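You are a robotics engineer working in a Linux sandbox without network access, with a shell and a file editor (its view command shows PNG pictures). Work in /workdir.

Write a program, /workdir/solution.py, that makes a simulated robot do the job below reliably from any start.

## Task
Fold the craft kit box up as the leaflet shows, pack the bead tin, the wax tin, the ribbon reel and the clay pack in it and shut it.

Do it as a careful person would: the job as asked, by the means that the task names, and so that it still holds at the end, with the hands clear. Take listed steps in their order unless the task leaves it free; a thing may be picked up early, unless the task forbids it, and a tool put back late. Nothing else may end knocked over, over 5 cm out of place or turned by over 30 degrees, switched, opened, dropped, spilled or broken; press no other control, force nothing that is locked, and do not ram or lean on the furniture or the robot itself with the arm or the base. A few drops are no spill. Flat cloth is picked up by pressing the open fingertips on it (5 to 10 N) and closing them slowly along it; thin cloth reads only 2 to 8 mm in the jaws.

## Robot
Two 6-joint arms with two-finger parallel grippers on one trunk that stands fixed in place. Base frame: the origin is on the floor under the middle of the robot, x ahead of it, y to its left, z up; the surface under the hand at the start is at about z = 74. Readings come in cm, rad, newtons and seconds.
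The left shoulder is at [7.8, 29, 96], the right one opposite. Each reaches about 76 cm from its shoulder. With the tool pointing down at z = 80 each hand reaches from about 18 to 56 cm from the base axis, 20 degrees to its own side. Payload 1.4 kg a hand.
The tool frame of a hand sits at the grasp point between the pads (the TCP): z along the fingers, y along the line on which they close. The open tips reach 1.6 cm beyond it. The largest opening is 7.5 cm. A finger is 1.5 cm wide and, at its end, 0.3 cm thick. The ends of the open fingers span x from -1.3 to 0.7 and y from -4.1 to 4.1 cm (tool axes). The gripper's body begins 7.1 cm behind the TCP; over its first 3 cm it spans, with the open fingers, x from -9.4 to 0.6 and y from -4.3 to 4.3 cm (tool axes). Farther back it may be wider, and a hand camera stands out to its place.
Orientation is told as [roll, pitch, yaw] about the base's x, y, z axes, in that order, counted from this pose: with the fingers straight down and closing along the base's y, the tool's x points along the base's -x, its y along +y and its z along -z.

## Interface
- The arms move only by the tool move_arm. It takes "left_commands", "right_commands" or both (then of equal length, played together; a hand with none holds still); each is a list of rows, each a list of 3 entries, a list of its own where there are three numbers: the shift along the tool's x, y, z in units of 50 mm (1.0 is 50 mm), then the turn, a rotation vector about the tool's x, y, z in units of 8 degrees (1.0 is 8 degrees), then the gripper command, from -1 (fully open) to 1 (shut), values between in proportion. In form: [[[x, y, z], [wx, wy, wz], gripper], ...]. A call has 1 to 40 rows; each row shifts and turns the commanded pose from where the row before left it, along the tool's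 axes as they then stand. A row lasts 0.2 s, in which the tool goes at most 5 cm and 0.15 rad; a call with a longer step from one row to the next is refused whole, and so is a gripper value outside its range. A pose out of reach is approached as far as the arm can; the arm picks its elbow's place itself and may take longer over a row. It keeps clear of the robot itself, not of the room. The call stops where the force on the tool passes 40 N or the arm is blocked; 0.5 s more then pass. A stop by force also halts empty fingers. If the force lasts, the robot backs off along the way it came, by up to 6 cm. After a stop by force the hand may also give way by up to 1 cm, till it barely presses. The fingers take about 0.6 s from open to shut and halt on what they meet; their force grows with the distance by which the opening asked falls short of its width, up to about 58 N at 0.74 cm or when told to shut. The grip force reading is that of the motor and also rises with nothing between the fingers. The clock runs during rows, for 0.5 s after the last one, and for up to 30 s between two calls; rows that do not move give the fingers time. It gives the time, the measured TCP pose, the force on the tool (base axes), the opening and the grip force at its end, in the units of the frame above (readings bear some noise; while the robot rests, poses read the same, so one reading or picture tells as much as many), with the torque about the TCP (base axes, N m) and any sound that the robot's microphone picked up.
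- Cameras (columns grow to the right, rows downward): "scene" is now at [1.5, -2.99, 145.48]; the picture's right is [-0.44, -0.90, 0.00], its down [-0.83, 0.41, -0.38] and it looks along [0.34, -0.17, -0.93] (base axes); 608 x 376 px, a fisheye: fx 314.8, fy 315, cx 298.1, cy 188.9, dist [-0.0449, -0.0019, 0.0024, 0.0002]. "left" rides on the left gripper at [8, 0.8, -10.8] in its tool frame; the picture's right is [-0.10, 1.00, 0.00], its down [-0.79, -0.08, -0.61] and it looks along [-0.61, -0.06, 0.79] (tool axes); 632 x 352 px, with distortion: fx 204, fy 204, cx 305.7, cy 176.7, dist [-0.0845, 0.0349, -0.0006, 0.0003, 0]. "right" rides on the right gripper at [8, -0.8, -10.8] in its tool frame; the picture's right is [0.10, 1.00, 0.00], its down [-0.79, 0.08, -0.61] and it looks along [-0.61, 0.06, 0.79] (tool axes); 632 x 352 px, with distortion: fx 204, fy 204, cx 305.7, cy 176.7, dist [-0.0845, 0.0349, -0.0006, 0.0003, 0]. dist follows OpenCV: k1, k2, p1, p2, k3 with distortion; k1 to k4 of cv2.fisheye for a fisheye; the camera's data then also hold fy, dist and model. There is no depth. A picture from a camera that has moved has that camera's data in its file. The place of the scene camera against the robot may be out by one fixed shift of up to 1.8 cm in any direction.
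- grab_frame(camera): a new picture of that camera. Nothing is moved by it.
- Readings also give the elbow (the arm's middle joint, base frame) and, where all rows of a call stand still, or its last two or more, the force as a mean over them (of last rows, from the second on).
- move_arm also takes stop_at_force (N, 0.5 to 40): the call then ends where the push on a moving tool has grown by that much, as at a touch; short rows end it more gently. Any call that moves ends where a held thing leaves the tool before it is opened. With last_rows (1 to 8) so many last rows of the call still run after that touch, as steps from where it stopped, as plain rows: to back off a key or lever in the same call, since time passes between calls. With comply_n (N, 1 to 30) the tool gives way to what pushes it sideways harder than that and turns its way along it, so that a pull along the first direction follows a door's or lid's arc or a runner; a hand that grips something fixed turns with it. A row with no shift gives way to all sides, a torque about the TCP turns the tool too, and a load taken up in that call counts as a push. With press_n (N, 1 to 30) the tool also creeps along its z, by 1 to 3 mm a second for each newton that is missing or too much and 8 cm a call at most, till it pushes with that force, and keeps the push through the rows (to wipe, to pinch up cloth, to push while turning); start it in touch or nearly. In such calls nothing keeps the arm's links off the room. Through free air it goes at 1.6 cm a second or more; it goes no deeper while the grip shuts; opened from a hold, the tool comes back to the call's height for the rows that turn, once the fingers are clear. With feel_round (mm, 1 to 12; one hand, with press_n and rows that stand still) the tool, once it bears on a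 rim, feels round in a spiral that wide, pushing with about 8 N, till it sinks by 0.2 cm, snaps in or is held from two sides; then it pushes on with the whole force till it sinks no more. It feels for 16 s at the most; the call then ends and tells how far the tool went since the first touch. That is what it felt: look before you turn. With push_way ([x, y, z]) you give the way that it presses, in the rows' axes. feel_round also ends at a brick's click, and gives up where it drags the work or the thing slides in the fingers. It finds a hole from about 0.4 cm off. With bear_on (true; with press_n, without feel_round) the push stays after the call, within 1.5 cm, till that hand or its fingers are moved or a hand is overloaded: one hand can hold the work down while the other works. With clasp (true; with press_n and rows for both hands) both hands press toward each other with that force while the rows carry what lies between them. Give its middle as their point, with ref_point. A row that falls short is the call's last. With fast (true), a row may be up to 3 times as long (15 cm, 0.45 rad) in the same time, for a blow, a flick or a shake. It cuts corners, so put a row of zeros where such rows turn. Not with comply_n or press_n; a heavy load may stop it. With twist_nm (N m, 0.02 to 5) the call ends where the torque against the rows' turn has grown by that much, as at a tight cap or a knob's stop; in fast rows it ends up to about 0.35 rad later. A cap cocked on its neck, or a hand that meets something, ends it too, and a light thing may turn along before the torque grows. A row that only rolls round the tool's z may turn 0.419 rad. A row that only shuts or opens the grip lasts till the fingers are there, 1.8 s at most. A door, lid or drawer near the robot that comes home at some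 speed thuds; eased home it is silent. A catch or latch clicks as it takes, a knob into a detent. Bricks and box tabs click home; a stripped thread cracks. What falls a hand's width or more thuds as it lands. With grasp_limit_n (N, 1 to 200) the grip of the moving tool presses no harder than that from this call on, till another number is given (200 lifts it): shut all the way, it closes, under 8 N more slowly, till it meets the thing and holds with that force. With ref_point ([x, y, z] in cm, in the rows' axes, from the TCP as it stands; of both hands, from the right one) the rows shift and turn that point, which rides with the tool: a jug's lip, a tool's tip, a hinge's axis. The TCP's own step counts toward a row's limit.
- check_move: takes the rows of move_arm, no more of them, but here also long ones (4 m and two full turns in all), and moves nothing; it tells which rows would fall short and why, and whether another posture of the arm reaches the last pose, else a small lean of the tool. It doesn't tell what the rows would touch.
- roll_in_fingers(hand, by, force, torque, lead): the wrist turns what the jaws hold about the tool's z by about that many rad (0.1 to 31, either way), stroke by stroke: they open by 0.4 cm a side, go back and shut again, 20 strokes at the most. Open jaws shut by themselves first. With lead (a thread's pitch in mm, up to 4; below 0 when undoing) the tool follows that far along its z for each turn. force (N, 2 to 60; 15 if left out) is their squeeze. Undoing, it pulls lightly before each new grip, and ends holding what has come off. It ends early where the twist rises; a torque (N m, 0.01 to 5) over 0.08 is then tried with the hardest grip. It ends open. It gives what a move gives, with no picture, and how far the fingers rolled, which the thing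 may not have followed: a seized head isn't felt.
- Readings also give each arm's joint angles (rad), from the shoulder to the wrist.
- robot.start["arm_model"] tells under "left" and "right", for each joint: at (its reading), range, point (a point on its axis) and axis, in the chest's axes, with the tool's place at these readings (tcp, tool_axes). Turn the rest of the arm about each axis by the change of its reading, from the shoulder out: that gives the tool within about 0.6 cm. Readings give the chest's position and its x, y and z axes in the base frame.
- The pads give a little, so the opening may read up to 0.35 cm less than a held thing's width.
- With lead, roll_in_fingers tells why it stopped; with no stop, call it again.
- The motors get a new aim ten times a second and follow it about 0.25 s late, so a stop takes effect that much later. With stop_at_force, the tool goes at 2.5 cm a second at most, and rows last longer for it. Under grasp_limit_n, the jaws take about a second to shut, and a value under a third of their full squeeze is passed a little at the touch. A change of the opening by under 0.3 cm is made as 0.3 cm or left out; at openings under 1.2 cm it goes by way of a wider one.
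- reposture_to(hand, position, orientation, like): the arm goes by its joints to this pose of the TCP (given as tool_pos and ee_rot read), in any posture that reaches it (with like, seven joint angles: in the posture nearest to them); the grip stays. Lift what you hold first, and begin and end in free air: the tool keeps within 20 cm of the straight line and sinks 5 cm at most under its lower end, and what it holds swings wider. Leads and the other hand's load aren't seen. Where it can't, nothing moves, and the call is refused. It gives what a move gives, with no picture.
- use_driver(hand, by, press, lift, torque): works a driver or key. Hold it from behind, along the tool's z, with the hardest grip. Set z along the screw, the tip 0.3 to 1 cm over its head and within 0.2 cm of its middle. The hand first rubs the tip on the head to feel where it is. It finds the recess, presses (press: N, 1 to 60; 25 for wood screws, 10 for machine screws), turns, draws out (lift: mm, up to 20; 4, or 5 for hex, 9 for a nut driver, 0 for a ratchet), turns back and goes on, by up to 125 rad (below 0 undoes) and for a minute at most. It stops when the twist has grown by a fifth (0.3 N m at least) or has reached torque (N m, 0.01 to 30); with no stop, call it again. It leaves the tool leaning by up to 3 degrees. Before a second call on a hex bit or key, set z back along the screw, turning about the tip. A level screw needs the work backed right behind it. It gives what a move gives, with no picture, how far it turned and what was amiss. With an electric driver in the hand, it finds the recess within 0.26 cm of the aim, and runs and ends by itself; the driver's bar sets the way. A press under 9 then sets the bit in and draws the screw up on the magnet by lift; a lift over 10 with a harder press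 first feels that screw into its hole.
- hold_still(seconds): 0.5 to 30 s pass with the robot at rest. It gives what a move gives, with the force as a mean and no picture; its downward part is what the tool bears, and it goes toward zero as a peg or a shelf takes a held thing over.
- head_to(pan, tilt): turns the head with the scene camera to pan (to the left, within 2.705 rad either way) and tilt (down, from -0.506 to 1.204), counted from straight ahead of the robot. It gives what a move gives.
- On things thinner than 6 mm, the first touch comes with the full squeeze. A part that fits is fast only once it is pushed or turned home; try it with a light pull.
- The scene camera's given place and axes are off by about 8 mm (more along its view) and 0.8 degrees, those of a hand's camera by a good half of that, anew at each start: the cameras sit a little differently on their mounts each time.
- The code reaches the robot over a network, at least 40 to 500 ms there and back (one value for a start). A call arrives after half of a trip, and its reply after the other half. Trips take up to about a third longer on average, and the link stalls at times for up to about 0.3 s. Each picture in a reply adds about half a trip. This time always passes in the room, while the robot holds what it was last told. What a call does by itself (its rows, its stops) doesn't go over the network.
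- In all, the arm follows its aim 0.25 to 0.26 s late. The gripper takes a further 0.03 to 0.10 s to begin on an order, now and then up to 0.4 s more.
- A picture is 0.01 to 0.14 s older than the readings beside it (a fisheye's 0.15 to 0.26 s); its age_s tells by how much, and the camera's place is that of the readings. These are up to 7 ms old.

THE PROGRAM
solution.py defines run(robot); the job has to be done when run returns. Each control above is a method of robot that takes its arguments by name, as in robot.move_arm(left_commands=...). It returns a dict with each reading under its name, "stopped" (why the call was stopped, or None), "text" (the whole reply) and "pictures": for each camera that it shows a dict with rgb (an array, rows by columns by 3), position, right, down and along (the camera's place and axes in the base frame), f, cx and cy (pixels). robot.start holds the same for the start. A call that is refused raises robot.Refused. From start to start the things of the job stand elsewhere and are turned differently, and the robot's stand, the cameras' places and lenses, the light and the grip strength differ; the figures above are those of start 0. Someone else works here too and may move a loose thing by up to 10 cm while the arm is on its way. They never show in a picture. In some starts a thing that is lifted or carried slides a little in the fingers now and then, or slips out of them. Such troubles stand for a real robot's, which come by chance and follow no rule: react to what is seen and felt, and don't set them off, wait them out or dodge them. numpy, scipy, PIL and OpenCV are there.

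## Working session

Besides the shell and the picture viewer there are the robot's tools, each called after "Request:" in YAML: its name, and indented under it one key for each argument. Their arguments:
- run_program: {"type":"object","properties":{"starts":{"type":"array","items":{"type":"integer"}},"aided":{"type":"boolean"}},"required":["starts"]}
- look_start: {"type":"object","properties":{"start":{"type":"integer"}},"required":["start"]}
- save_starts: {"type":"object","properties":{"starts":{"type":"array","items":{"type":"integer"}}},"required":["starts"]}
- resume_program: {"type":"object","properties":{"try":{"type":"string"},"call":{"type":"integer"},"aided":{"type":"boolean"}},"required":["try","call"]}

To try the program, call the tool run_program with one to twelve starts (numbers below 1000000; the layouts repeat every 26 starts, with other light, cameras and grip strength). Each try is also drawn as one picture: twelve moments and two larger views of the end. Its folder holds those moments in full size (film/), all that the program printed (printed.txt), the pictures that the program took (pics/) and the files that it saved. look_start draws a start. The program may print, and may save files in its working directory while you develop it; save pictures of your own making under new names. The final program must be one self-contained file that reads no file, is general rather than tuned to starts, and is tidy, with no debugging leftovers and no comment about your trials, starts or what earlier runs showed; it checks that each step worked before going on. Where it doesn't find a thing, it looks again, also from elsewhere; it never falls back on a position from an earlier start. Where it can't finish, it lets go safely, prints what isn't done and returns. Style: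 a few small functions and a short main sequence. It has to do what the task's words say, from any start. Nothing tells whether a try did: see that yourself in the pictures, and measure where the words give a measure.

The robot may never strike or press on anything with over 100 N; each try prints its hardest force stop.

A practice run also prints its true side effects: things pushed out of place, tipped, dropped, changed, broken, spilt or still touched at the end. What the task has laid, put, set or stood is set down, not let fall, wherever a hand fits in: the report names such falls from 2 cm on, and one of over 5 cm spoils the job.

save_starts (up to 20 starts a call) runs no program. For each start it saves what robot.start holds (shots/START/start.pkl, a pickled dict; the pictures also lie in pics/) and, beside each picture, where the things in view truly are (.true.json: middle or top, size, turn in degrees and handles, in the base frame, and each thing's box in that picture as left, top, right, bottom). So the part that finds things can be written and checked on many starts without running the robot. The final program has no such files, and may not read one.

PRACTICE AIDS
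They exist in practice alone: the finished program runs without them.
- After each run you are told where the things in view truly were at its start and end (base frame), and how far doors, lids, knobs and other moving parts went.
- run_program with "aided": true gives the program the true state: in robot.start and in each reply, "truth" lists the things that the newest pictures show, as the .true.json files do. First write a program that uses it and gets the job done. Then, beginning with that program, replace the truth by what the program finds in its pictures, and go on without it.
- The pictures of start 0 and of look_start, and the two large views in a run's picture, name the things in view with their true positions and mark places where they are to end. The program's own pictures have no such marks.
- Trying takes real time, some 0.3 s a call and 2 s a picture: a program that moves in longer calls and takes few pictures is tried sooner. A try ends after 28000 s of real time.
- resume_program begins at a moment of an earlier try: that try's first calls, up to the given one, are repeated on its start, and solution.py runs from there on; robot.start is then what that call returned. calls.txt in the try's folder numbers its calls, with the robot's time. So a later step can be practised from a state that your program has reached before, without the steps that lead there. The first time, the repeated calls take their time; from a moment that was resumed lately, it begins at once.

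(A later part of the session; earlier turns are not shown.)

Request:
run_program:
  starts: [172,174,175,178,180,181,168,179,156,158,163,165]

```text
start 172: the program ran to its end; ended at 1489 s after 627 calls; force stops 0; side effects: none; picture: runs/078_start172/film.png
truly, at the start (base frame, cm): craft kit box middle [36.6, 17.3, 74.1], turned -123.0 degrees; bead tin middle [53.8, -19.4, 75.3], turned 140.0 degrees; craft kit box inside top [36.8, 17.2, 74.3], turned -123.0 degrees; wax tin middle [46.4, -13.2, 75.3], turned 140.0 degrees; ribbon reel middle [47.6, -26.8, 75.3], turned 140.0 degrees; clay pack middle [40.2, -20.6, 75.3], turned 140.0 degrees; craft kit box right side middle [30.7, 8.0, 74.1], turned to 0.0 degrees (shut 90.0, open 0.0); craft kit box right back ear middle [39.1, 2.6, 74.1], turned to 0.0 degrees (shut 90.0, open 0.0); craft kit box right front ear middle [22.0, 13.5, 74.1], turned to -0.0 degrees (shut 90.0, open 0.0); craft kit box back wall middle [45.1, 11.9, 74.1], turned to -0.0 degrees (shut 90.0, open 0.0); craft kit box front wall middle [28.1, 22.8, 74.1], turned to -0.0 degrees (shut 90.0, open 0.0); craft kit box wall top middle [25.8, 24.2, 74.1], turned to -0.0 degrees (shut 90.0, open 0.0); supplies tray middle [47.0, -20.0, 74.5], turned 140.0 degrees; craft kit box inner wall middle [23.5, 25.7, 74.1], turned to 0.0 degrees (shut 90.0, open 0.0); craft kit box right lid wing middle [48.0, -1.9, 74.1], turned to 0.0 degrees (shut 90.0, open 0.0); craft kit box left side middle [42.6, 26.6, 74.1], turned to 0.0 degrees (shut 90.0, open 0.0)
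truly, at the end (base frame, cm): craft kit box inside top [34.9, 14.2, 74.3], turned 180.0 degrees; craft kit box wall top middle [34.9, 21.7, 79.0], turned to 82.2 degrees (shut 90.0, open 0.0); craft kit box front wall middle [34.9, 22.0, 76.6], turned to 89.5 degrees (shut 90.0, open 0.0); craft kit box inner wall middle [34.9, 21.3, 76.7], turned to 96.9 degrees (shut 90.0, open 0.0); craft kit box lid middle [34.9, 13.6, 78.6], turned to 95.1 degrees (shut 90.0, open 0.0); craft kit box right side middle [26.2, 14.4, 76.6], turned to 89.7 degrees (shut 90.0, open 0.0); craft kit box right lid wing middle [26.8, 13.9, 76.8], turned to 94.0 degrees (shut 90.0, open 0.0); craft kit box left lid wing middle [42.9, 13.9, 76.8], turned to 94.2 degrees (shut 90.0, open 0.0); craft kit box left side middle [43.5, 14.3, 76.6], turned to 89.7 degrees (shut 90.0, open 0.0); craft kit box back wall middle [34.9, 6.6, 76.6], turned to 87.6 degrees (shut 90.0, open 0.0); supplies tray middle [46.7, -20.9, 74.5], turned 143.0 degrees; box folding leaflet middle [55.2, 59.1, 87.3], turned -85.0 degrees
truly, parts that move: craft kit box right side turns from 90 (shut) to 0 (open) degrees: 0 at the start, 0 to 142.8 on the way, 89.7 at the end; craft kit box right back ear turns from 90 (shut) to 0 (open) degrees: 0 at the start, -16.2 to 167.3 on the way, 89.4 at the end; craft kit box right front ear turns from 90 (shut) to 0 (open) degrees: -0 at the start, -16.2 to 161.6 on the way, 89.6 at the end; craft kit box back wall turns from 90 (shut) to 0 (open) degrees: -0 at the start, -0.9 to 90.5 on the way, 87.6 at the end; craft kit box front wall turns from 90 (shut) to 0 (open) degrees: -0 at the start, -0.2 to 90.7 on the way, 89.5 at the end; craft kit box wall top turns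 from 90 (shut) to 0 (open) degrees: -0 at the start, -0 to 93.2 on the way, 82.2 at the end; craft kit box inner wall turns from 90 (shut) to 0 (open) degrees: 0 at the start, 0 to 121.6 on the way, 96.9 at the end; craft kit box right lid wing turns from 90 (shut) to 0 (open) degrees: 0 at the start, 0 to 152.6 on the way, 94 at the end

start 174: the program ran to its end; ended at 1293 s after 563 calls; force stops 0; side effects: none; picture: runs/078_start174/film.png
truly, at the start (base frame, cm): craft kit box middle [31.8, 15.6, 74.1], turned -104.0 degrees; bead tin middle [44.9, -18.9, 75.3], turned 89.0 degrees; craft kit box inside top [32.0, 15.5, 74.3], turned -104.0 degrees; wax tin middle [45.0, -9.3, 75.3], turned 89.0 degrees; ribbon reel middle [35.3, -18.8, 75.3], turned 89.0 degrees; clay pack middle [35.4, -9.2, 75.3], turned 89.0 degrees; craft kit box right side middle [29.2, 4.8, 74.1], turned to 0.0 degrees (shut 90.0, open 0.0); craft kit box front wall middle [22.0, 18.0, 74.1], turned to -0.0 degrees (shut 90.0, open 0.0); craft kit box back wall middle [41.6, 13.2, 74.1], turned to -0.0 degrees (shut 90.0, open 0.0); craft kit box wall top middle [19.4, 18.7, 74.1], turned to -0.0 degrees (shut 90.0, open 0.0); craft kit box right back ear middle [38.9, 2.5, 74.1], turned to 0.0 degrees (shut 90.0, open 0.0); craft kit box right front ear middle [19.2, 7.3, 74.1], turned to -0.0 degrees (shut 90.0, open 0.0); craft kit box left side middle [34.5, 26.3, 74.1], turned to 0.0 degrees (shut 90.0, open 0.0); craft kit box inner wall middle [16.8, 19.3, 74.1], turned to -0.0 degrees (shut 90.0, open 0.0); craft kit box left back ear middle [44.2, 23.9, 74.1], turned to 0.0 degrees (shut 90.0, open 0.0); supplies tray middle [40.1, -14.0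, 74.5], turned 89.0 degrees
truly, at the end (base frame, cm): craft kit box middle [36.4, 13.8, 74.1], turned -168.0 degrees; craft kit box wall top middle [34.8, 21.0, 79.0], turned to 85.5 degrees (shut 90.0, open 0.0); craft kit box front wall middle [34.8, 21.3, 76.6], turned to 89.4 degrees (shut 90.0, open 0.0); craft kit box inner wall middle [34.9, 20.6, 76.6], turned to 93.7 degrees (shut 90.0, open 0.0); craft kit box lid flap middle [35.0, 20.2, 76.7], turned to 85.9 degrees (shut 90.0, open 0.0); craft kit box lid middle [36.6, 13.2, 78.8], turned to 93.8 degrees (shut 90.0, open 0.0); craft kit box right lid wing middle [28.7, 11.7, 77.0], turned to 95.4 degrees (shut 90.0, open 0.0); craft kit box right side middle [28.0, 12.0, 76.6], turned to 89.8 degrees (shut 90.0, open 0.0); craft kit box left side middle [44.9, 15.7, 76.6], turned to 89.8 degrees (shut 90.0, open 0.0); supplies tray middle [40.2, -14.0, 74.5], turned 89.0 degrees; craft kit box right back ear middle [32.2, 5.4, 76.6], turned to 89.4 degrees (shut 90.0, open 0.0); craft kit box back wall middle [38.1, 6.3, 76.6], turned to 87.5 degrees (shut 90.0, open 0.0); box folding leaflet middle [56.8, 56.9, 87.3], turned -85.0 degrees
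truly, parts that move: craft kit box right side turns from 90 (shut) to 0 (open) degrees: 0 at the start, 0 to 144 on the way, 89.8 at the end; craft kit box front wall turns from 90 (shut) to 0 (open) degrees: -0 at the start, -0 to 90.9 on the way, 89.4 at the end; craft kit box back wall turns from 90 (shut) to 0 (open) degrees: -0 at the start, -1 to 90.5 on the way, 87.5 at the end; craft kit box wall top turns from 90 (shut) to 0 (open) degrees: -0 at the start, -0.1 to 93 on the way, 85.5 at the end; craft kit box right back ear turns from 90 (shut) to 0 (open) degrees: 0 at the start, -15.9 to 162.5 on the way, 89.4 at the end; craft kit box right front ear turns from 90 (shut) to 0 (open) degrees: -0 at the start, -15.9 to 166 on the way, 89.6 at the end; craft kit box left side turns from 90 (shut) to 0 (open) degrees: 0 at the start, 0 to 141.7 on the way, 89.8 at the end; craft kit box inner wall turns from 90 (shut) to 0 (open) degrees: -0 at the start, -0 to 104 on the way, 93.7 at the end

start 175: the program ran to its end; ended at 1394 s after 611 calls; force stops 0; side effects: none; picture: runs/078_start175/film.png
truly, at the start (base frame, cm): craft kit box middle [48.0, 21.5, 74.1], turned -92.0 degrees; bead tin middle [47.5, -12.5, 75.3], turned -31.0 degrees; craft kit box inside top [48.2, 21.5, 74.3], turned -92.0 degrees; wax tin middle [55.8, -17.4, 75.3], turned -31.0 degrees; ribbon reel middle [52.4, -4.2, 75.3], turned -31.0 degrees; clay pack middle [60.7, -9.1, 75.3], turned -31.0 degrees; craft kit box wall top middle [35.2, 22.0, 74.1], turned to -0.0 degrees (shut 90.0, open 0.0); craft kit box inner wall middle [32.5, 22.2, 74.1], turned to 0.0 degrees (shut 90.0, open 0.0); craft kit box front wall middle [38.0,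 21.9, 74.1], turned to -0.0 degrees (shut 90.0, open 0.0); craft kit box right front ear middle [37.3, 10.9, 74.1], turned to -0.0 degrees (shut 90.0, open 0.0); craft kit box left front ear middle [38.3, 33.0, 74.1], turned to -0.0 degrees (shut 90.0, open 0.0); craft kit box right side middle [47.6, 10.4, 74.1], turned to 0.0 degrees (shut 90.0, open 0.0); craft kit box left side middle [48.5, 32.6, 74.1], turned to 0.0 degrees (shut 90.0, open 0.0); craft kit box back wall middle [58.1, 21.1, 74.1], turned to -0.0 degrees (shut 90.0, open 0.0); craft kit box right back ear middle [57.6, 10.0, 74.1], turned to 0.0 degrees (shut 90.0, open 0.0); craft kit box left back ear middle [58.5, 32.1, 74.1], turned to 0.0 degrees (shut 90.0, open 0.0)
truly, at the end (base frame, cm): craft kit box middle [34.2, 3.5, 74.1], turned -4.0 degrees; craft kit box inside top [34.2, 3.6, 74.3], turned -4.0 degrees; craft kit box left back ear middle [28.7, 11.2, 76.6], turned to 89.4 degrees (shut 90.0, open 0.0); craft kit box back wall middle [34.7, 11.2, 76.6], turned to 87.4 degrees (shut 90.0, open 0.0); craft kit box lid middle [34.2, 4.2, 78.9], turned to 93.1 degrees (shut 90.0, open 0.0); craft kit box left lid wing middle [26.3, 4.4, 77.1], turned to 98.4 degrees (shut 90.0, open 0.0); craft kit box wall top middle [33.7, -3.9, 79.0], turned to 88.3 degrees (shut 90.0, open 0.0); craft kit box left side middle [25.5, 4.1, 76.6], turned to 89.7 degrees (shut 90.0, open 0.0); craft kit box front wall middle [33.6, -4.2, 76.6], turned to 89.4 degrees (shut 90.0, open 0.0); craft kit box inner wall middle [33.7, -3.5, 76.6], turned to 90.8 degrees (shut 90.0, open 0.0); craft kit box lid flap middle [33.7, -3.1, 76.9], turned to 86.5 degrees (shut 90.0, open 0.0); craft kit box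 right side middle [42.8, 2.8, 76.6], turned to 89.7 degrees (shut 90.0, open 0.0); supplies tray middle [54.2, -10.8, 74.5], turned -31.0 degrees
truly, parts that move: craft kit box wall top turns from 90 (shut) to 0 (open) degrees: -0 at the start, -0.1 to 97.8 on the way, 88.3 at the end; craft kit box inner wall turns from 90 (shut) to 0 (open) degrees: 0 at the start, 0 to 104.3 on the way, 90.8 at the end; craft kit box front wall turns from 90 (shut) to 0 (open) degrees: -0 at the start, -0.1 to 91.3 on the way, 89.4 at the end; craft kit box right front ear turns from 90 (shut) to 0 (open) degrees: -0 at the start, -20 to 170.2 on the way, 89.6 at the end; craft kit box left front ear turns from 90 (shut) to 0 (open) degrees: -0 at the start, -18.2 to 166.1 on the way, 89.6 at the end; craft kit box right side turns from 90 (shut) to 0 (open) degrees: 0 at the start, 0 to 144.6 on the way, 89.7 at the end; craft kit box left side turns from 90 (shut) to 0 (open) degrees: 0 at the start, 0 to 143.8 on the way, 89.7 at the end; craft kit box back wall turns from 90 (shut) to 0 (open) degrees: -0 at the start, -1 to 90.5 on the way, 87.4 at the end

start 178: the program ran to its end; ended at 1302 s after 582 calls; force stops 0; side effects: none; picture: runs/078_start178/film.png
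truly, at the start (base frame, cm): craft kit box middle [33.2, 11.0, 74.1], turned -85.0 degrees; bead tin middle [41.5, -21.8, 75.3], turned -50.0 degrees; craft kit box inside top [33.4, 11.0, 74.3], turned -85.0 degrees; wax tin middle [47.6, -29.1, 75.3], turned -50.0 degrees; ribbon reel middle [48.8, -15.6, 75.3], turned -50.0 degrees; clay pack middle [55.0, -23.0, 75.3], turned -50.0 degrees; craft kit box right side middle [34.1, 0.0, 74.1], turned to 0.0 degrees (shut 90.0, open 0.0); craft kit box front wall middle [23.2, 10.2, 74.1], turned to -0.0 degrees (shut 90.0, open 0.0); craft kit box back wall middle [43.3, 11.8, 74.1], turned to -0.0 degrees (shut 90.0, open 0.0); craft kit box wall top middle [20.4, 10.0, 74.1], turned to -0.0 degrees (shut 90.0, open 0.0); craft kit box left side middle [32.3, 22.1, 74.1], turned to 0.0 degrees (shut 90.0, open 0.0); craft kit box right front ear middle [23.9, -0.8, 74.1], turned to -0.0 degrees (shut 90.0, open 0.0); craft kit box right back ear middle [44.1, 0.8, 74.1], turned to 0.0 degrees (shut 90.0, open 0.0); craft kit box inner wall middle [17.8, 9.8, 74.1], turned to 0.0 degrees (shut 90.0, open 0.0); craft kit box left front ear middle [22.1, 21.2, 74.1], turned to -0.0 degrees (shut 90.0, open 0.0); craft kit box left back ear middle [42.3, 22.8, 74.1], turned to 0.0 degrees (shut 90.0, open 0.0)
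truly, at the end (base frame, cm): craft kit box middle [31.4, 15.7, 74.1], turned 174.0 degrees; craft kit box inside top [31.4, 15.6, 74.3], turned 174.0 degrees; craft kit box wall top middle [32.2, 23.0, 79.0], turned to 88.8 degrees (shut 90.0, open 0.0); craft kit box front wall middle [32.2, 23.4, 76.6], turned to 89.4 degrees (shut 90.0, open 0.0); craft kit box inner wall middle [32.1, 22.7, 76.6], turned to 90.3 degrees (shut 90.0, open 0.0); craft kit box lid flap middle [32.1, 22.2, 76.6], turned to 85.8 degrees (shut 90.0, open 0.0); craft kit box lid middle [31.3, 15.0, 78.8], turned to 93.9 degrees (shut 90.0, open 0.0); craft kit box right lid wing middle [23.3, 16.2, 76.9], turned to 92.8 degrees (shut 90.0, open 0.0); craft kit box right side middle [22.8, 16.7, 76.6], turned to 89.7 degrees (shut 90.0, open 0.0); craft kit box left side middle [40.0, 14.8, 76.6], turned to 89.7 degrees (shut 90.0, open 0.0); craft kit box right back ear middle [24.7, 9.1, 76.6], turned to 89.4 degrees (shut 90.0, open 0.0); craft kit box back wall middle [30.5, 8.0, 76.6], turned to 87.5 degrees (shut 90.0, open 0.0); supplies tray middle [48.3, -22.6, 74.5], turned -51.0 degrees; box folding leaflet middle [55.6, 49.7, 87.3], turned -97.0 degrees
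truly, parts that move: craft kit box right side turns from 90 (shut) to 0 (open) degrees: 0 at the start, 0 to 146.4 on the way, 89.7 at the end; craft kit box front wall turns from 90 (shut) to 0 (open) degrees: -0 at the start, -0 to 90.9 on the way, 89.4 at the end; craft kit box back wall turns from 90 (shut) to 0 (open) degrees: -0 at the start, -1.1 to 90.5 on the way, 87.5 at the end; craft kit box wall top turns from 90 (shut) to 0 (open) degrees: -0 at the start, -0 to 89 on the way, 88.8 at the end; craft kit box left side turns from 90 (shut) to 0 (open) degrees: 0 at the start, 0 to 143.2 on the way, 89.7 at the end; craft kit box right front ear turns from 90 (shut) to 0 (open) degrees: -0 at the start, -21.3 to 163.1 on the way, 89.6 at the end; craft kit box right back ear turns from 90 (shut) to 0 (open) degrees: 0 at the start, -21.5 to 171.2 on the way, 89.4 at the end; craft kit box inner wall turns from 90 (shut) to 0 (open) degrees: 0 at the start, 0 to 108 on the way, 90.3 at the end

start 180: the program ran to its end; ended at 1410 s after 661 calls; force stops 0; side effects: none; picture: runs/078_start180/film.png
truly, at the start (base frame, cm): craft kit box middle [40.4, 20.2, 74.1], turned -105.0 degrees; bead tin middle [45.9, -11.0, 75.3], turned 173.0 degrees; craft kit box inside top [40.6, 20.2, 74.3], turned -105.0 degrees; wax tin middle [36.4, -9.9, 75.3], turned 173.0 degrees; ribbon reel middle [44.8, -20.5, 75.3], turned 173.0 degrees; clay pack middle [35.3, -19.4, 75.3], turned 173.0 degrees; craft kit box right front ear middle [27.7, 12.2, 74.1], turned to -0.0 degrees (shut 90.0, open 0.0); craft kit box front wall middle [30.7, 22.8, 74.1], turned to -0.0 degrees (shut 90.0, open 0.0); craft kit box wall top middle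 [28.1, 23.5, 74.1], turned to -0.0 degrees (shut 90.0, open 0.0); craft kit box inner wall middle [25.5, 24.2, 74.1], turned to 0.0 degrees (shut 90.0, open 0.0); craft kit box right side middle [37.6, 9.5, 74.1], turned to 0.0 degrees (shut 90.0, open 0.0); supplies tray middle [40.6, -15.2, 74.5], turned 173.0 degrees; craft kit box left front ear middle [33.4, 33.5, 74.1], turned to -0.0 degrees (shut 90.0, open 0.0); craft kit box right back ear middle [47.3, 6.9, 74.1], turned to 0.0 degrees (shut 90.0, open 0.0); craft kit box left side middle [43.3, 30.9, 74.1], turned to 0.0 degrees (shut 90.0, open 0.0); craft kit box back wall middle [50.2, 17.6, 74.1], turned to -0.0 degrees (shut 90.0, open 0.0)
truly, at the end (base frame, cm): craft kit box wall top middle [32.7, 23.7, 79.0], turned to 80.8 degrees (shut 90.0, open 0.0); craft kit box front wall middle [32.6, 24.1, 76.6], turned to 89.5 degrees (shut 90.0, open 0.0); craft kit box inner wall middle [32.7, 23.4, 76.7], turned to 98.2 degrees (shut 90.0, open 0.0); craft kit box lid flap middle [32.8, 22.9, 76.7], turned to 85.8 degrees (shut 90.0, open 0.0); craft kit box lid middle [33.8, 15.8, 78.8], turned to 93.9 degrees (shut 90.0, open 0.0); craft kit box right lid wing middle [25.8, 14.9, 76.9], turned to 94.3 degrees (shut 90.0, open 0.0); craft kit box right side middle [25.2, 15.2, 76.6], turned to 89.8 degrees (shut 90.0, open 0.0); craft kit box left side middle [42.3, 17.7, 76.6], turned to 89.7 degrees (shut 90.0, open 0.0); craft kit box back wall middle [34.8, 8.8, 76.6], turned to 87.5 degrees (shut 90.0, open 0.0); supplies tray middle [40.1, -12.4, 74.5], turned 166.0 degrees
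truly, parts that move: craft kit box right front ear turns from 90 (shut) to 0 (open) degrees: -0 at the start, -16.5 to 164.2 on the way, 89.6 at the end; craft kit box front wall turns from 90 (shut) to 0 (open) degrees: -0 at the start, -0 to 90.7 on the way, 89.5 at the end; craft kit box wall top turns from 90 (shut) to 0 (open) degrees: -0 at the start, -0.1 to 91.1 on the way, 80.8 at the end; craft kit box inner wall turns from 90 (shut) to 0 (open) degrees: 0 at the start, 0 to 111.5 on the way, 98.2 at the end; craft kit box right side turns from 90 (shut) to 0 (open) degrees: 0 at the start, 0 to 143 on the way, 89.8 at the end; craft kit box left front ear turns from 90 (shut) to 0 (open) degrees: -0 at the start, -20.7 to 158.5 on the way, 89.6 at the end; craft kit box right back ear turns from 90 (shut) to 0 (open) degrees: 0 at the start, -16.4 to 164.5 on the way, 89.4 at the end; craft kit box left side turns from 90 (shut) to 0 (open) degrees: 0 at the start, 0 to 144.4 on the way, 89.7 at the end

start 181: the program ran to its end; ended at 1262 s after 604 calls; force stops 0; side effects: none; picture: runs/078_start181/film.png
truly, at the start (base frame, cm): craft kit box middle [29.4, 15.4, 74.1], turned -86.0 degrees; bead tin middle [44.1, -15.4, 75.3], turned 115.0 degrees; craft kit box inside top [29.6, 15.4, 74.3], turned -86.0 degrees; wax tin middle [40.0, -6.8, 75.3], turned 115.0 degrees; ribbon reel middle [35.4, -19.5, 75.3], turned 115.0 degrees; clay pack middle [31.3, -10.8, 75.3], turned 115.0 degrees; craft kit box right side middle [30.2, 4.4, 74.1], turned to 0.0 degrees (shut 90.0, open 0.0); supplies tray middle [37.7, -13.1, 74.5], turned 115.0 degrees; craft kit box right back ear middle [40.1, 5.1, 74.1], turned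 to 0.0 degrees (shut 90.0, open 0.0); craft kit box back wall middle [39.5, 16.1, 74.1], turned to -0.0 degrees (shut 90.0, open 0.0); craft kit box front wall middle [19.4, 14.8, 74.1], turned to -0.0 degrees (shut 90.0, open 0.0); craft kit box right front ear middle [19.9, 3.7, 74.1], turned to -0.0 degrees (shut 90.0, open 0.0); craft kit box wall top middle [16.6, 14.6, 74.1], turned to -0.0 degrees (shut 90.0, open 0.0); craft kit box left side middle [28.7, 26.5, 74.1], turned to 0.0 degrees (shut 90.0, open 0.0); craft kit box inner wall middle [14.0, 14.4, 74.1], turned to -0.0 degrees (shut 90.0, open 0.0); craft kit box left back ear middle [38.7, 27.1, 74.1], turned to 0.0 degrees (shut 90.0, open 0.0)
truly, at the end (base frame, cm): craft kit box middle [33.9, 19.5, 74.1], turned 6.0 degrees; craft kit box inside top [33.9, 19.7, 74.3], turned 6.0 degrees; craft kit box lid middle [33.8, 20.2, 78.7], turned to 94.1 degrees (shut 90.0, open 0.0); craft kit box left back ear middle [27.2, 26.2, 76.6], turned to 89.4 degrees (shut 90.0, open 0.0); craft kit box back wall middle [33.0, 27.2, 76.6], turned to 87.5 degrees (shut 90.0, open 0.0); craft kit box left lid wing middle [25.8, 19.1, 76.9], turned to 91.9 degrees (shut 90.0, open 0.0); craft kit box left side middle [25.3, 18.6, 76.6], turned to 89.7 degrees (shut 90.0, open 0.0); craft kit box wall top middle [34.7, 12.2, 79.0], turned to 84.7 degrees (shut 90.0, open 0.0); craft kit box right side middle [42.5, 20.5, 76.6], turned to 89.7 degrees (shut 90.0, open 0.0); craft kit box lid flap middle [34.6, 13.0, 76.6], turned to 85.6 degrees (shut 90.0, open 0.0); craft kit box inner wall middle [34.7, 12.6, 76.6], turned to 94.4 degrees (shut 90.0, open 0.0); craft kit box front wall middle [34.7,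 11.9, 76.6], turned to 89.4 degrees (shut 90.0, open 0.0); supplies tray middle [37.7, -13.1, 74.5], turned 115.0 degrees
truly, parts that move: craft kit box right side turns from 90 (shut) to 0 (open) degrees: 0 at the start, 0 to 146.3 on the way, 89.7 at the end; craft kit box right back ear turns from 90 (shut) to 0 (open) degrees: 0 at the start, -21.6 to 170.1 on the way, 89.6 at the end; craft kit box back wall turns from 90 (shut) to 0 (open) degrees: -0 at the start, -1.2 to 90.5 on the way, 87.5 at the end; craft kit box front wall turns from 90 (shut) to 0 (open) degrees: -0 at the start, -0 to 90.6 on the way, 89.4 at the end; craft kit box right front ear turns from 90 (shut) to 0 (open) degrees: -0 at the start, -21.4 to 161.1 on the way, 89.7 at the end; craft kit box wall top turns from 90 (shut) to 0 (open) degrees: -0 at the start, -0 to 91.8 on the way, 84.7 at the end; craft kit box left side turns from 90 (shut) to 0 (open) degrees: 0 at the start, 0 to 142.5 on the way, 89.7 at the end; craft kit box inner wall turns from 90 (shut) to 0 (open) degrees: -0 at the start, -0 to 118.3 on the way, 94.4 at the end

start 168: the program ran to its end; ended at 1299 s after 576 calls; force stops 1, the hardest at 40 N; side effects: none; picture: runs/078_start168/film.png
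truly, at the start (base frame, cm): craft kit box middle [42.0, 11.6, 74.1], turned -82.0 degrees; bead tin middle [27.8, -20.9, 75.3], turned -38.0 degrees; craft kit box inside top [42.2, 11.6, 74.3], turned -82.0 degrees; wax tin middle [35.4, -26.7, 75.3], turned -38.0 degrees; ribbon reel middle [33.7, -13.3, 75.3], turned -38.0 degrees; clay pack middle [41.3, -19.1, 75.3], turned -38.0 degrees; supplies tray middle [34.5, -20.0, 74.5], turned -38.0 degrees; craft kit box inner wall middle [26.7, 9.3, 74.1], turned to 0.0 degrees (shut 90.0, open 0.0); craft kit box wall top middle [29.4, 9.7, 74.1], turned to -0.0 degrees (shut 90.0, open 0.0); craft kit box front wall middle [32.1, 10.1, 74.1], turned to -0.0 degrees (shut 90.0, open 0.0); craft kit box right front ear middle [33.5, -0.9, 74.1], turned to -0.0 degrees (shut 90.0, open 0.0); craft kit box left front ear middle [30.3, 21.0, 74.1], turned to -0.0 degrees (shut 90.0, open 0.0); craft kit box right side middle [43.7, 0.6, 74.1], turned to 0.0 degrees (shut 90.0, open 0.0); craft kit box left side middle [40.4, 22.5, 74.1], turned to 0.0 degrees (shut 90.0, open 0.0); craft kit box back wall middle [52.0, 13.1, 74.1], turned to -0.0 degrees (shut 90.0, open 0.0); craft kit box right back ear middle [53.6, 2.1, 74.1], turned to 0.0 degrees (shut 90.0, open 0.0)
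truly, at the end (base frame, cm): craft kit box inside top [36.2, 10.8, 74.3], turned -179.0 degrees; craft kit box wall top middle [36.0, 18.3, 79.0], turned to 82.1 degrees (shut 90.0, open 0.0); craft kit box front wall middle [36.0, 18.6, 76.6], turned to 89.5 degrees (shut 90.0, open 0.0); craft kit box inner wall middle [36.0, 17.9, 76.7], turned to 98.1 degrees (shut 90.0, open 0.0); craft kit box lid flap middle [36.0, 17.5, 76.3], turned to 83.3 degrees (shut 90.0, open 0.0); supplies tray middle [34.5, -20.0, 74.5], turned -38.0 degrees; craft kit box lid middle [36.2, 10.2, 78.6], turned to 95.1 degrees (shut 90.0, open 0.0); craft kit box right side middle [27.5, 10.7, 76.6], turned to 89.7 degrees (shut 90.0, open 0.0); craft kit box right lid wing middle [28.1, 10.2, 76.8], turned to 94.9 degrees (shut 90.0, open 0.0); craft kit box left lid wing middle [44.4, 10.7, 76.8], turned to 89.3 degrees (shut 90.0, open 0.0); craft kit box left side middle [44.8, 11.2, 76.6], turned to 89.7 degrees (shut 90.0, open 0.0); craft kit box back wall middle [36.4, 3.2, 76.6], turned to 87.6 degrees (shut 90.0, open 0.0); box folding leaflet middle [56.2, 52.2, 87.3], turned -106.0 degrees
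truly, parts that move: craft kit box inner wall turns from 90 (shut) to 0 (open) degrees: 0 at the start, 0 to 107.4 on the way, 98.1 at the end; craft kit box wall top turns from 90 (shut) to 0 (open) degrees: -0 at the start, -0 to 87.3 on the way, 82.1 at the end; craft kit box front wall turns from 90 (shut) to 0 (open) degrees: -0 at the start, -0.2 to 91.3 on the way, 89.5 at the end; craft kit box right front ear turns from 90 (shut) to 0 (open) degrees: -0 at the start, -18.7 to 165.3 on the way, 89.6 at the end; craft kit box left front ear turns from 90 (shut) to 0 (open) degrees: -0 at the start, -21.3 to 155.1 on the way, 89.6 at the end; craft kit box right side turns from 90 (shut) to 0 (open) degrees: 0 at the start, 0 to 144.2 on the way, 89.7 at the end; craft kit box left side turns from 90 (shut) to 0 (open) degrees: 0 at the start, 0 to 146.2 on the way, 89.7 at the end; craft kit box back wall turns from 90 (shut) to 0 (open) degrees: -0 at the start, -1 to 90.5 on the way, 87.6 at the end

start 179: the program ran to its end; ended at 1312 s after 550 calls; force stops 0; side effects: none; picture: runs/078_start179/film.png
truly, at the start (base frame, cm): craft kit box middle [31.6, 20.5, 74.1], turned -103.0 degrees; bead tin middle [32.0, -12.5, 75.3], turned -74.0 degrees; craft kit box inside top [31.8, 20.5, 74.3], turned -103.0 degrees; wax tin middle [34.6, -21.7, 75.3], turned -74.0 degrees; ribbon reel middle [41.2, -9.9, 75.3], turned -74.0 degrees; clay pack middle [43.8, -19.1, 75.3], turned -74.0 degrees; craft kit box back wall middle [41.4, 18.3, 74.1], turned to -0.0 degrees (shut 90.0, open 0.0); craft kit box right side middle [29.1, 9.7, 74.1], turned to 0.0 degrees (shut 90.0, open 0.0); craft kit box left side middle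 [34.1, 31.3, 74.1], turned to 0.0 degrees (shut 90.0, open 0.0); craft kit box right back ear middle [38.9, 7.5, 74.1], turned to 0.0 degrees (shut 90.0, open 0.0); craft kit box left back ear middle [43.8, 29.1, 74.1], turned to 0.0 degrees (shut 90.0, open 0.0); craft kit box front wall middle [21.8, 22.8, 74.1], turned to -0.0 degrees (shut 90.0, open 0.0); craft kit box lid middle [50.7, 16.1, 74.1], turned to 0.0 degrees (shut 90.0, open 0.0); craft kit box wall top middle [19.1, 23.4, 74.1], turned to -0.0 degrees (shut 90.0, open 0.0); craft kit box right front ear middle [19.1, 12.0, 74.1], turned to -0.0 degrees (shut 90.0, open 0.0); craft kit box left front ear middle [24.1, 33.6, 74.1], turned to -0.0 degrees (shut 90.0, open 0.0)
truly, at the end (base frame, cm): craft kit box inside top [34.5, 9.2, 74.3], turned -164.0 degrees; craft kit box wall top middle [32.4, 16.4, 79.0], turned to 81.2 degrees (shut 90.0, open 0.0); craft kit box front wall middle [32.3, 16.8, 76.6], turned to 89.5 degrees (shut 90.0, open 0.0); craft kit box inner wall middle [32.5, 16.1, 76.7], turned to 98.2 degrees (shut 90.0, open 0.0); craft kit box lid flap middle [32.6, 15.6, 76.3], turned to 84.2 degrees (shut 90.0, open 0.0); craft kit box lid middle [34.6, 8.7, 78.6], turned to 95.1 degrees (shut 90.0, open 0.0); supplies tray middle [37.9, -15.9, 74.5], turned -74.0 degrees; craft kit box left side middle [42.8, 11.8, 76.6], turned to 89.7 degrees (shut 90.0, open 0.0); craft kit box right lid wing middle [26.8, 6.6, 76.8], turned to 92.0 degrees (shut 90.0, open 0.0); craft kit box right side middle [26.1, 7.0, 76.6], turned to 89.7 degrees (shut 90.0, open 0.0); craft kit box back wall middle [36.6, 1.9, 76.6], turned to 87.6 degrees (shut 90.0, open 0.0); box folding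 leaflet middle [54.9, 56.1, 87.3], turned -95.0 degrees
truly, parts that move: craft kit box back wall turns from 90 (shut) to 0 (open) degrees: -0 at the start, -0.8 to 90.5 on the way, 87.6 at the end; craft kit box right side turns from 90 (shut) to 0 (open) degrees: 0 at the start, 0 to 143.9 on the way, 89.7 at the end; craft kit box left side turns from 90 (shut) to 0 (open) degrees: 0 at the start, 0 to 144.2 on the way, 89.7 at the end; craft kit box right back ear turns from 90 (shut) to 0 (open) degrees: 0 at the start, -17.7 to 163.7 on the way, 89.4 at the end; craft kit box left back ear turns from 90 (shut) to 0 (open) degrees: 0 at the start, -16.3 to 167.9 on the way, 90.1 at the end; craft kit box front wall turns from 90 (shut) to 0 (open) degrees: -0 at the start, -0 to 90.6 on the way, 89.5 at the end; craft kit box lid turns from 90 (shut) to 0 (open) degrees: 0 at the start, -1.9 to 95.1 on the way, 95.1 at the end; craft kit box wall top turns from 90 (shut) to 0 (open) degrees: -0 at the start, -0 to 96.4 on the way, 81.2 at the end

start 156: the program ran to its end; ended at 1388 s after 609 calls; force stops 2, the hardest at 40 N; side effects: none; picture: runs/078_start156/film.png
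truly, at the start (base frame, cm): craft kit box middle [37.7, 16.8, 74.1], turned -98.0 degrees; bead tin middle [58.1, -12.1, 75.3], turned 171.0 degrees; craft kit box inside top [37.9, 16.8, 74.3], turned -98.0 degrees; wax tin middle [48.6, -10.6, 75.3], turned 171.0 degrees; ribbon reel middle [56.5, -21.6, 75.3], turned 171.0 degrees; clay pack middle [47.0, -20.1, 75.3], turned 171.0 degrees; craft kit box front wall middle [27.7, 18.3, 74.1], turned to -0.0 degrees (shut 90.0, open 0.0); craft kit box right front ear middle [26.0, 7.3, 74.1], turned to -0.0 degrees (shut 90.0, open 0.0); craft kit box wall top middle [25.0, 18.6, 74.1], turned to -0.0 degrees (shut 90.0, open 0.0); craft kit box right side middle [36.2, 5.9, 74.1], turned to 0.0 degrees (shut 90.0, open 0.0); craft kit box inner wall middle [22.3, 19.0, 74.1], turned to -0.0 degrees (shut 90.0, open 0.0); craft kit box left front ear middle [29.1, 29.2, 74.1], turned to -0.0 degrees (shut 90.0, open 0.0); craft kit box back wall middle [47.7, 15.4, 74.1], turned to -0.0 degrees (shut 90.0, open 0.0); craft kit box left side middle [39.3, 27.8, 74.1], turned to 0.0 degrees (shut 90.0, open 0.0); craft kit box right back ear middle [46.1, 4.5, 74.1], turned to 0.0 degrees (shut 90.0, open 0.0); craft kit box left back ear middle [49.2, 26.4, 74.1], turned to 0.0 degrees (shut 90.0, open 0.0)
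truly, at the end (base frame, cm): craft kit box inside top [33.7, 8.0, 74.3], turned -179.0 degrees; craft kit box wall top middle [33.5, 15.5, 79.0], turned to 89.3 degrees (shut 90.0, open 0.0); craft kit box front wall middle [33.5, 15.9, 76.6], turned to 89.4 degrees (shut 90.0, open 0.0); craft kit box inner wall middle [33.5, 15.1, 76.6], turned to 89.9 degrees (shut 90.0, open 0.0); craft kit box lid flap middle [33.5, 14.7, 76.4], turned to 85.0 degrees (shut 90.0, open 0.0); craft kit box lid middle [33.7, 7.5, 78.7], turned to 94.7 degrees (shut 90.0, open 0.0); craft kit box right side middle [25.0, 8.0, 76.6], turned to 89.7 degrees (shut 90.0, open 0.0); craft kit box right lid wing middle [25.4, 7.5, 76.8], turned to 87.8 degrees (shut 90.0, open 0.0); craft kit box left side middle [42.3, 8.3, 76.6], turned to 89.7 degrees (shut 90.0, open 0.0); craft kit box right back ear middle [27.8, 0.7, 76.6], turned to 89.6 degrees (shut 90.0, open 0.0); craft kit box back wall middle [33.8, 0.4, 76.6], turned to 87.5 degrees (shut 90.0, open 0.0); supplies tray middle [52.6, -16.1, 74.5], turned 171.0 degrees; box folding leaflet middle [52.2, 62.2, 87.3], turned -91.0 degrees
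truly, parts that move: craft kit box front wall turns from 90 (shut) to 0 (open) degrees: -0 at the start, -0.1 to 91.2 on the way, 89.4 at the end; craft kit box right front ear turns from 90 (shut) to 0 (open) degrees: -0 at the start, -16 to 163.3 on the way, 89.6 at the end; craft kit box wall top turns from 90 (shut) to 0 (open) degrees: -0 at the start, -0 to 94.1 on the way, 89.3 at the end; craft kit box right side turns from 90 (shut) to 0 (open) degrees: 0 at the start, 0 to 142.7 on the way, 89.7 at the end; craft kit box inner wall turns from 90 (shut) to 0 (open) degrees: -0 at the start, -0 to 105.7 on the way, 89.9 at the end; craft kit box left front ear turns from 90 (shut) to 0 (open) degrees: -0 at the start, -13.7 to 160.2 on the way, 89.6 at the end; craft kit box back wall turns from 90 (shut) to 0 (open) degrees: -0 at the start, -0.9 to 90.5 on the way, 87.5 at the end; craft kit box left side turns from 90 (shut) to 0 (open) degrees: 0 at the start, 0 to 141.8 on the way, 89.7 at the end

start 158: the program ran to its end; ended at 1739 s after 756 calls; force stops 1, the hardest at 40 N; side effects: none; picture: runs/078_start158/film.png
truly, at the start (base frame, cm): craft kit box middle [34.9, 14.2, 74.1], turned -109.0 degrees; bead tin middle [44.4, -21.1, 75.3], turned -105.0 degrees; craft kit box inside top [35.1, 14.1, 74.3], turned -109.0 degrees; wax tin middle [41.9, -30.4, 75.3], turned -105.0 degrees; ribbon reel middle [53.7, -23.6, 75.3], turned -105.0 degrees; clay pack middle [51.2, -32.9, 75.3], turned -105.0 degrees; craft kit box right side middle [31.3, 3.7, 74.1], turned to 0.0 degrees (shut 90.0, open 0.0); craft kit box right front ear middle [21.6, 7.1, 74.1], turned to -0.0 degrees (shut 90.0, open 0.0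); supplies tray middle [47.8, -27.0, 74.5], turned -105.0 degrees; craft kit box front wall middle [25.4, 17.5, 74.1], turned to -0.0 degrees (shut 90.0, open 0.0); craft kit box wall top middle [22.8, 18.4, 74.1], turned to -0.0 degrees (shut 90.0, open 0.0); craft kit box right back ear middle [40.7, 0.4, 74.1], turned to 0.0 degrees (shut 90.0, open 0.0); craft kit box inner wall middle [20.3, 19.3, 74.1], turned to 0.0 degrees (shut 90.0, open 0.0); craft kit box back wall middle [44.4, 10.8, 74.1], turned to -0.0 degrees (shut 90.0, open 0.0); craft kit box left side middle [38.6, 24.6, 74.1], turned to 0.0 degrees (shut 90.0, open 0.0); craft kit box left front ear middle [28.9, 28.0, 74.1], turned to -0.0 degrees (shut 90.0, open 0.0)
truly, at the end (base frame, cm): craft kit box middle [37.1, 1.7, 74.1], turned -177.0 degrees; bead tin middle [34.2, -1.7, 75.2], turned 44.0 degrees; craft kit box inside top [37.1, 1.5, 74.3], turned -177.0 degrees; wax tin middle [40.9, 4.5, 75.2], turned -134.0 degrees; ribbon reel middle [40.9, -2.7, 75.2], turned -79.0 degrees; clay pack middle [33.3, 3.9, 75.2], turned 178.0 degrees; craft kit box lid flap middle [37.4, -4.8, 93.2], turned to -42.0 degrees (shut 90.0, open 0.0); craft kit box lid middle [37.5, -6.5, 84.7], turned to 57.5 degrees (shut 90.0, open 0.0); craft kit box right lid wing middle [29.4, -5.1, 84.4], turned to 96.3 degrees (shut 90.0, open 0.0); craft kit box wall top middle [36.8, 9.1, 79.0], turned to 89.3 degrees (shut 90.0, open 0.0); craft kit box front wall middle [36.8, 9.4, 76.6], turned to 89.4 degrees (shut 90.0, open 0.0); craft kit box inner wall middle [36.8, 8.7, 76.6], turned to 89.8 degrees (shut 90.0, open 0.0); supplies tray middle [47.8, -27.0, 74.5], turned -105.0 degrees; craft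 kit box right back ear middle [31.5, -6.0, 76.6], turned to 87.0 degrees (shut 90.0, open 0.0); craft kit box back wall middle [37.6, -7.4, 76.1], turned to 52.1 degrees (shut 90.0, open 0.0); craft kit box left lid wing middle [45.5, -4.3, 84.4], turned to 92.9 degrees (shut 90.0, open 0.0)
truly, parts that move: craft kit box right side turns from 90 (shut) to 0 (open) degrees: 0 at the start, 0 to 148.9 on the way, 89.8 at the end; craft kit box right front ear turns from 90 (shut) to 0 (open) degrees: -0 at the start, -28.1 to 164.7 on the way, 89.6 at the end; craft kit box front wall turns from 90 (shut) to 0 (open) degrees: -0 at the start, -0.1 to 90.8 on the way, 89.4 at the end; craft kit box wall top turns from 90 (shut) to 0 (open) degrees: -0 at the start, -10.3 to 96.3 on the way, 89.3 at the end; craft kit box right back ear turns from 90 (shut) to 0 (open) degrees: 0 at the start, -28.2 to 163.3 on the way, 87 at the end; craft kit box inner wall turns from 90 (shut) to 0 (open) degrees: 0 at the start, -2.3 to 105.7 on the way, 89.8 at the end; craft kit box back wall turns from 90 (shut) to 0 (open) degrees: -0 at the start, -0.6 to 90.5 on the way, 52.1 at the end; craft kit box left side turns from 90 (shut) to 0 (open) degrees: 0 at the start, 0 to 145.4 on the way, 89.8 at the end

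start 163: the program ran to its end; ended at 1389 s after 634 calls; force stops 0; side effects: none; picture: runs/078_start163/film.png
truly, at the start (base frame, cm): craft kit box middle [35.3, 19.2, 74.1], turned -98.0 degrees; bead tin middle [50.0, -12.3, 75.3], turned -149.0 degrees; craft kit box inside top [35.4, 19.1, 74.3], turned -98.0 degrees; wax tin middle [41.7, -17.2, 75.3], turned -149.0 degrees; ribbon reel middle [54.9, -20.5, 75.3], turned -149.0 degrees; clay pack middle [46.6, -25.4, 75.3], turned -149.0 degrees; craft kit box right side middle [33.7, 8.2, 74.1], turned to 0.0 degrees (shut 90.0, open 0.0); craft kit box right front ear middle [23.6, 9.6, 74.1], turned to -0.0 degrees (shut 90.0, open 0.0); craft kit box right back ear middle [43.7, 6.8, 74.1], turned to 0.0 degrees (shut 90.0, open 0.0); supplies tray middle [48.3, -18.9, 74.5], turned -149.0 degrees; craft kit box front wall middle [25.3, 20.6, 74.1], turned to -0.0 degrees (shut 90.0, open 0.0); craft kit box back wall middle [45.3, 17.7, 74.1], turned to -0.0 degrees (shut 90.0, open 0.0); craft kit box wall top middle [22.6, 20.9, 74.1], turned to -0.0 degrees (shut 90.0, open 0.0); craft kit box inner wall middle [19.9, 21.3, 74.1], turned to 0.0 degrees (shut 90.0, open 0.0); craft kit box right lid wing middle [53.6, 6.4, 74.1], turned to 0.0 degrees (shut 90.0, open 0.0); craft kit box left side middle [36.8, 30.1, 74.1], turned to 0.0 degrees (shut 90.0, open 0.0)
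truly, at the end (base frame, cm): craft kit box middle [36.9, 10.7, 74.1], turned -178.0 degrees; craft kit box inside top [36.9, 10.5, 74.3], turned -178.0 degrees; craft kit box wall top middle [36.7, 18.1, 79.0], turned to 86.0 degrees (shut 90.0, open 0.0); craft kit box front wall middle [36.7, 18.4, 76.6], turned to 89.4 degrees (shut 90.0, open 0.0); craft kit box inner wall middle [36.7, 17.7, 76.6], turned to 93.2 degrees (shut 90.0, open 0.0); craft kit box lid flap middle [36.7, 17.2, 76.4], turned to 85.0 degrees (shut 90.0, open 0.0); craft kit box lid middle [37.0, 10.0, 78.7], turned to 94.7 degrees (shut 90.0, open 0.0); craft kit box right side middle [28.3, 10.4, 76.6], turned to 89.7 degrees (shut 90.0, open 0.0); craft kit box right lid wing middle [28.9, 10.0, 76.8], turned to 95.2 degrees (shut 90.0, open 0.0); craft kit box left side middle [45.6, 11.0, 76.6], turned to 89.7 degrees (shut 90.0, open 0.0); supplies tray middle [48.1, -18.4, 74.5], turned -150.0 degrees; craft kit box right back ear middle [31.2, 3.2, 76.6], turned to 89.4 degrees (shut 90.0, open 0.0); craft kit box back wall middle [37.2, 2.9, 76.6], turned to 87.5 degrees (shut 90.0, open 0.0); box folding leaflet middle [54.9, 57.1, 87.3], turned -89.0 degrees
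truly, parts that move: craft kit box right side turns from 90 (shut) to 0 (open) degrees: 0 at the start, 0 to 145.1 on the way, 89.7 at the end; craft kit box right front ear turns from 90 (shut) to 0 (open) degrees: -0 at the start, -21.7 to 166.3 on the way, 89.6 at the end; craft kit box right back ear turns from 90 (shut) to 0 (open) degrees: 0 at the start, -21.7 to 161.9 on the way, 89.4 at the end; craft kit box front wall turns from 90 (shut) to 0 (open) degrees: -0 at the start, -0.1 to 91.6 on the way, 89.4 at the end; craft kit box back wall turns from 90 (shut) to 0 (open) degrees: -0 at the start, -0.7 to 90.5 on the way, 87.5 at the end; craft kit box wall top turns from 90 (shut) to 0 (open) degrees: -0 at the start, -0 to 98 on the way, 86 at the end; craft kit box inner wall turns from 90 (shut) to 0 (open) degrees: 0 at the start, -2.9 to 107.7 on the way, 93.2 at the end; craft kit box right lid wing turns from 90 (shut) to 0 (open) degrees: 0 at the start, 0 to 157 on the way, 95.2 at the end

start 165: the program ran to its end; ended at 1847 s after 807 calls; force stops 0; side effects: none; picture: runs/078_start165/film.png
truly, at the start (base frame, cm): craft kit box middle [35.2, 16.8, 74.1], turned -88.0 degrees; bead tin middle [40.4, -6.2, 75.3], turned -148.0 degrees; craft kit box inside top [35.4, 16.8, 74.3], turned -88.0 degrees; wax tin middle [32.3, -11.3, 75.3], turned -148.0 degrees; ribbon reel middle [45.5, -14.4, 75.3], turned -148.0 degrees; clay pack middle [37.3, -19.4, 75.3], turned -148.0 degrees; craft kit box front wall middle [25.2, 16.4, 74.1], turned to -0.0 degrees (shut 90.0, open 0.0); supplies tray middle [38.9, -12.8, 74.5], turned -148.0 degrees; craft kit box right front ear middle [25.4, 5.3, 74.1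], turned to -0.0 degrees (shut 90.0, open 0.0); craft kit box right side middle [35.7, 5.7, 74.1], turned to 0.0 degrees (shut 90.0, open 0.0); craft kit box wall top middle [22.4, 16.3, 74.1], turned to -0.0 degrees (shut 90.0, open 0.0); craft kit box inner wall middle [19.7, 16.2, 74.1], turned to 0.0 degrees (shut 90.0, open 0.0); craft kit box back wall middle [45.3, 17.2, 74.1], turned to -0.0 degrees (shut 90.0, open 0.0); craft kit box right back ear middle [45.7, 6.1, 74.1], turned to 0.0 degrees (shut 90.0, open 0.0); craft kit box left front ear middle [24.6, 27.4, 74.1], turned to -0.0 degrees (shut 90.0, open 0.0); craft kit box left side middle [34.8, 27.8, 74.1], turned to 0.0 degrees (shut 90.0, open 0.0)
truly, at the end (base frame, cm): craft kit box middle [39.7, 15.1, 74.1], turned -118.0 degrees; bead tin middle [40.4, -6.3, 75.3], turned -148.0 degrees; craft kit box inside top [39.8, 15.0, 74.3], turned -118.0 degrees; wax tin middle [32.3, -11.4, 75.3], turned -148.0 degrees; ribbon reel middle [45.5, -14.5, 75.3], turned -148.0 degrees; clay pack middle [37.3, -19.6, 75.3], turned -148.0 degrees; craft kit box left front ear middle [35.3, 25.2, 77.3], turned to 64.2 degrees (shut 90.0, open 0.0); craft kit box inner wall middle [26.5, 22.1, 75.9], turned to 0.1 degrees (shut 90.0, open 0.0); craft kit box wall top middle [28.4, 21.0, 74.4], turned to 35.0 degrees (shut 90.0, open 0.0); craft kit box front wall middle [30.8, 19.8, 74.2], turned to 0.1 degrees (shut 90.0, open 0.0); craft kit box right front ear middle [29.9, 13.2, 77.0], turned to 82.0 degrees (shut 90.0, open 0.0); craft kit box left side middle [44.1, 23.4, 76.4], turned to 70.7 degrees (shut 90.0, open 0.0); supplies tray middle [38.9, -13.0, 74.5], turned -148.0 degrees; craft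 kit box right side middle [35.4, 7.1, 76.5], turned to 80.6 degrees (shut 90.0, open 0.0); craft kit box left back ear middle [49.4, 17.8, 77.3], turned to 90.1 degrees (shut 90.0, open 0.0); craft kit box right back ear middle [43.4, 5.9, 77.0], turned to 84.7 degrees (shut 90.0, open 0.0)
truly, parts that move: craft kit box front wall turns from 90 (shut) to 0 (open) degrees: -0 at the start, -0.3 to 1.2 on the way, 0.1 at the end; craft kit box right front ear turns from 90 (shut) to 0 (open) degrees: -0 at the start, -20.4 to 166.3 on the way, 82 at the end; craft kit box right side turns from 90 (shut) to 0 (open) degrees: 0 at the start, 0 to 144.4 on the way, 80.6 at the end; craft kit box wall top turns from 90 (shut) to 0 (open) degrees: -0 at the start, -0 to 35.1 on the way, 35 at the end; craft kit box inner wall turns from 90 (shut) to 0 (open) degrees: 0 at the start, -0.8 to 0.6 on the way, 0.1 at the end; craft kit box back wall turns from 90 (shut) to 0 (open) degrees: -0 at the start, -1.2 to 13.7 on the way, 0.9 at the end; craft kit box right back ear turns from 90 (shut) to 0 (open) degrees: 0 at the start, -20.4 to 162.9 on the way, 84.7 at the end; craft kit box left front ear turns from 90 (shut) to 0 (open) degrees: -0 at the start, -16.1 to 119.6 on the way, 64.2 at the end
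The job is not done: the front wall is not locked; the steps after that were left out.
```

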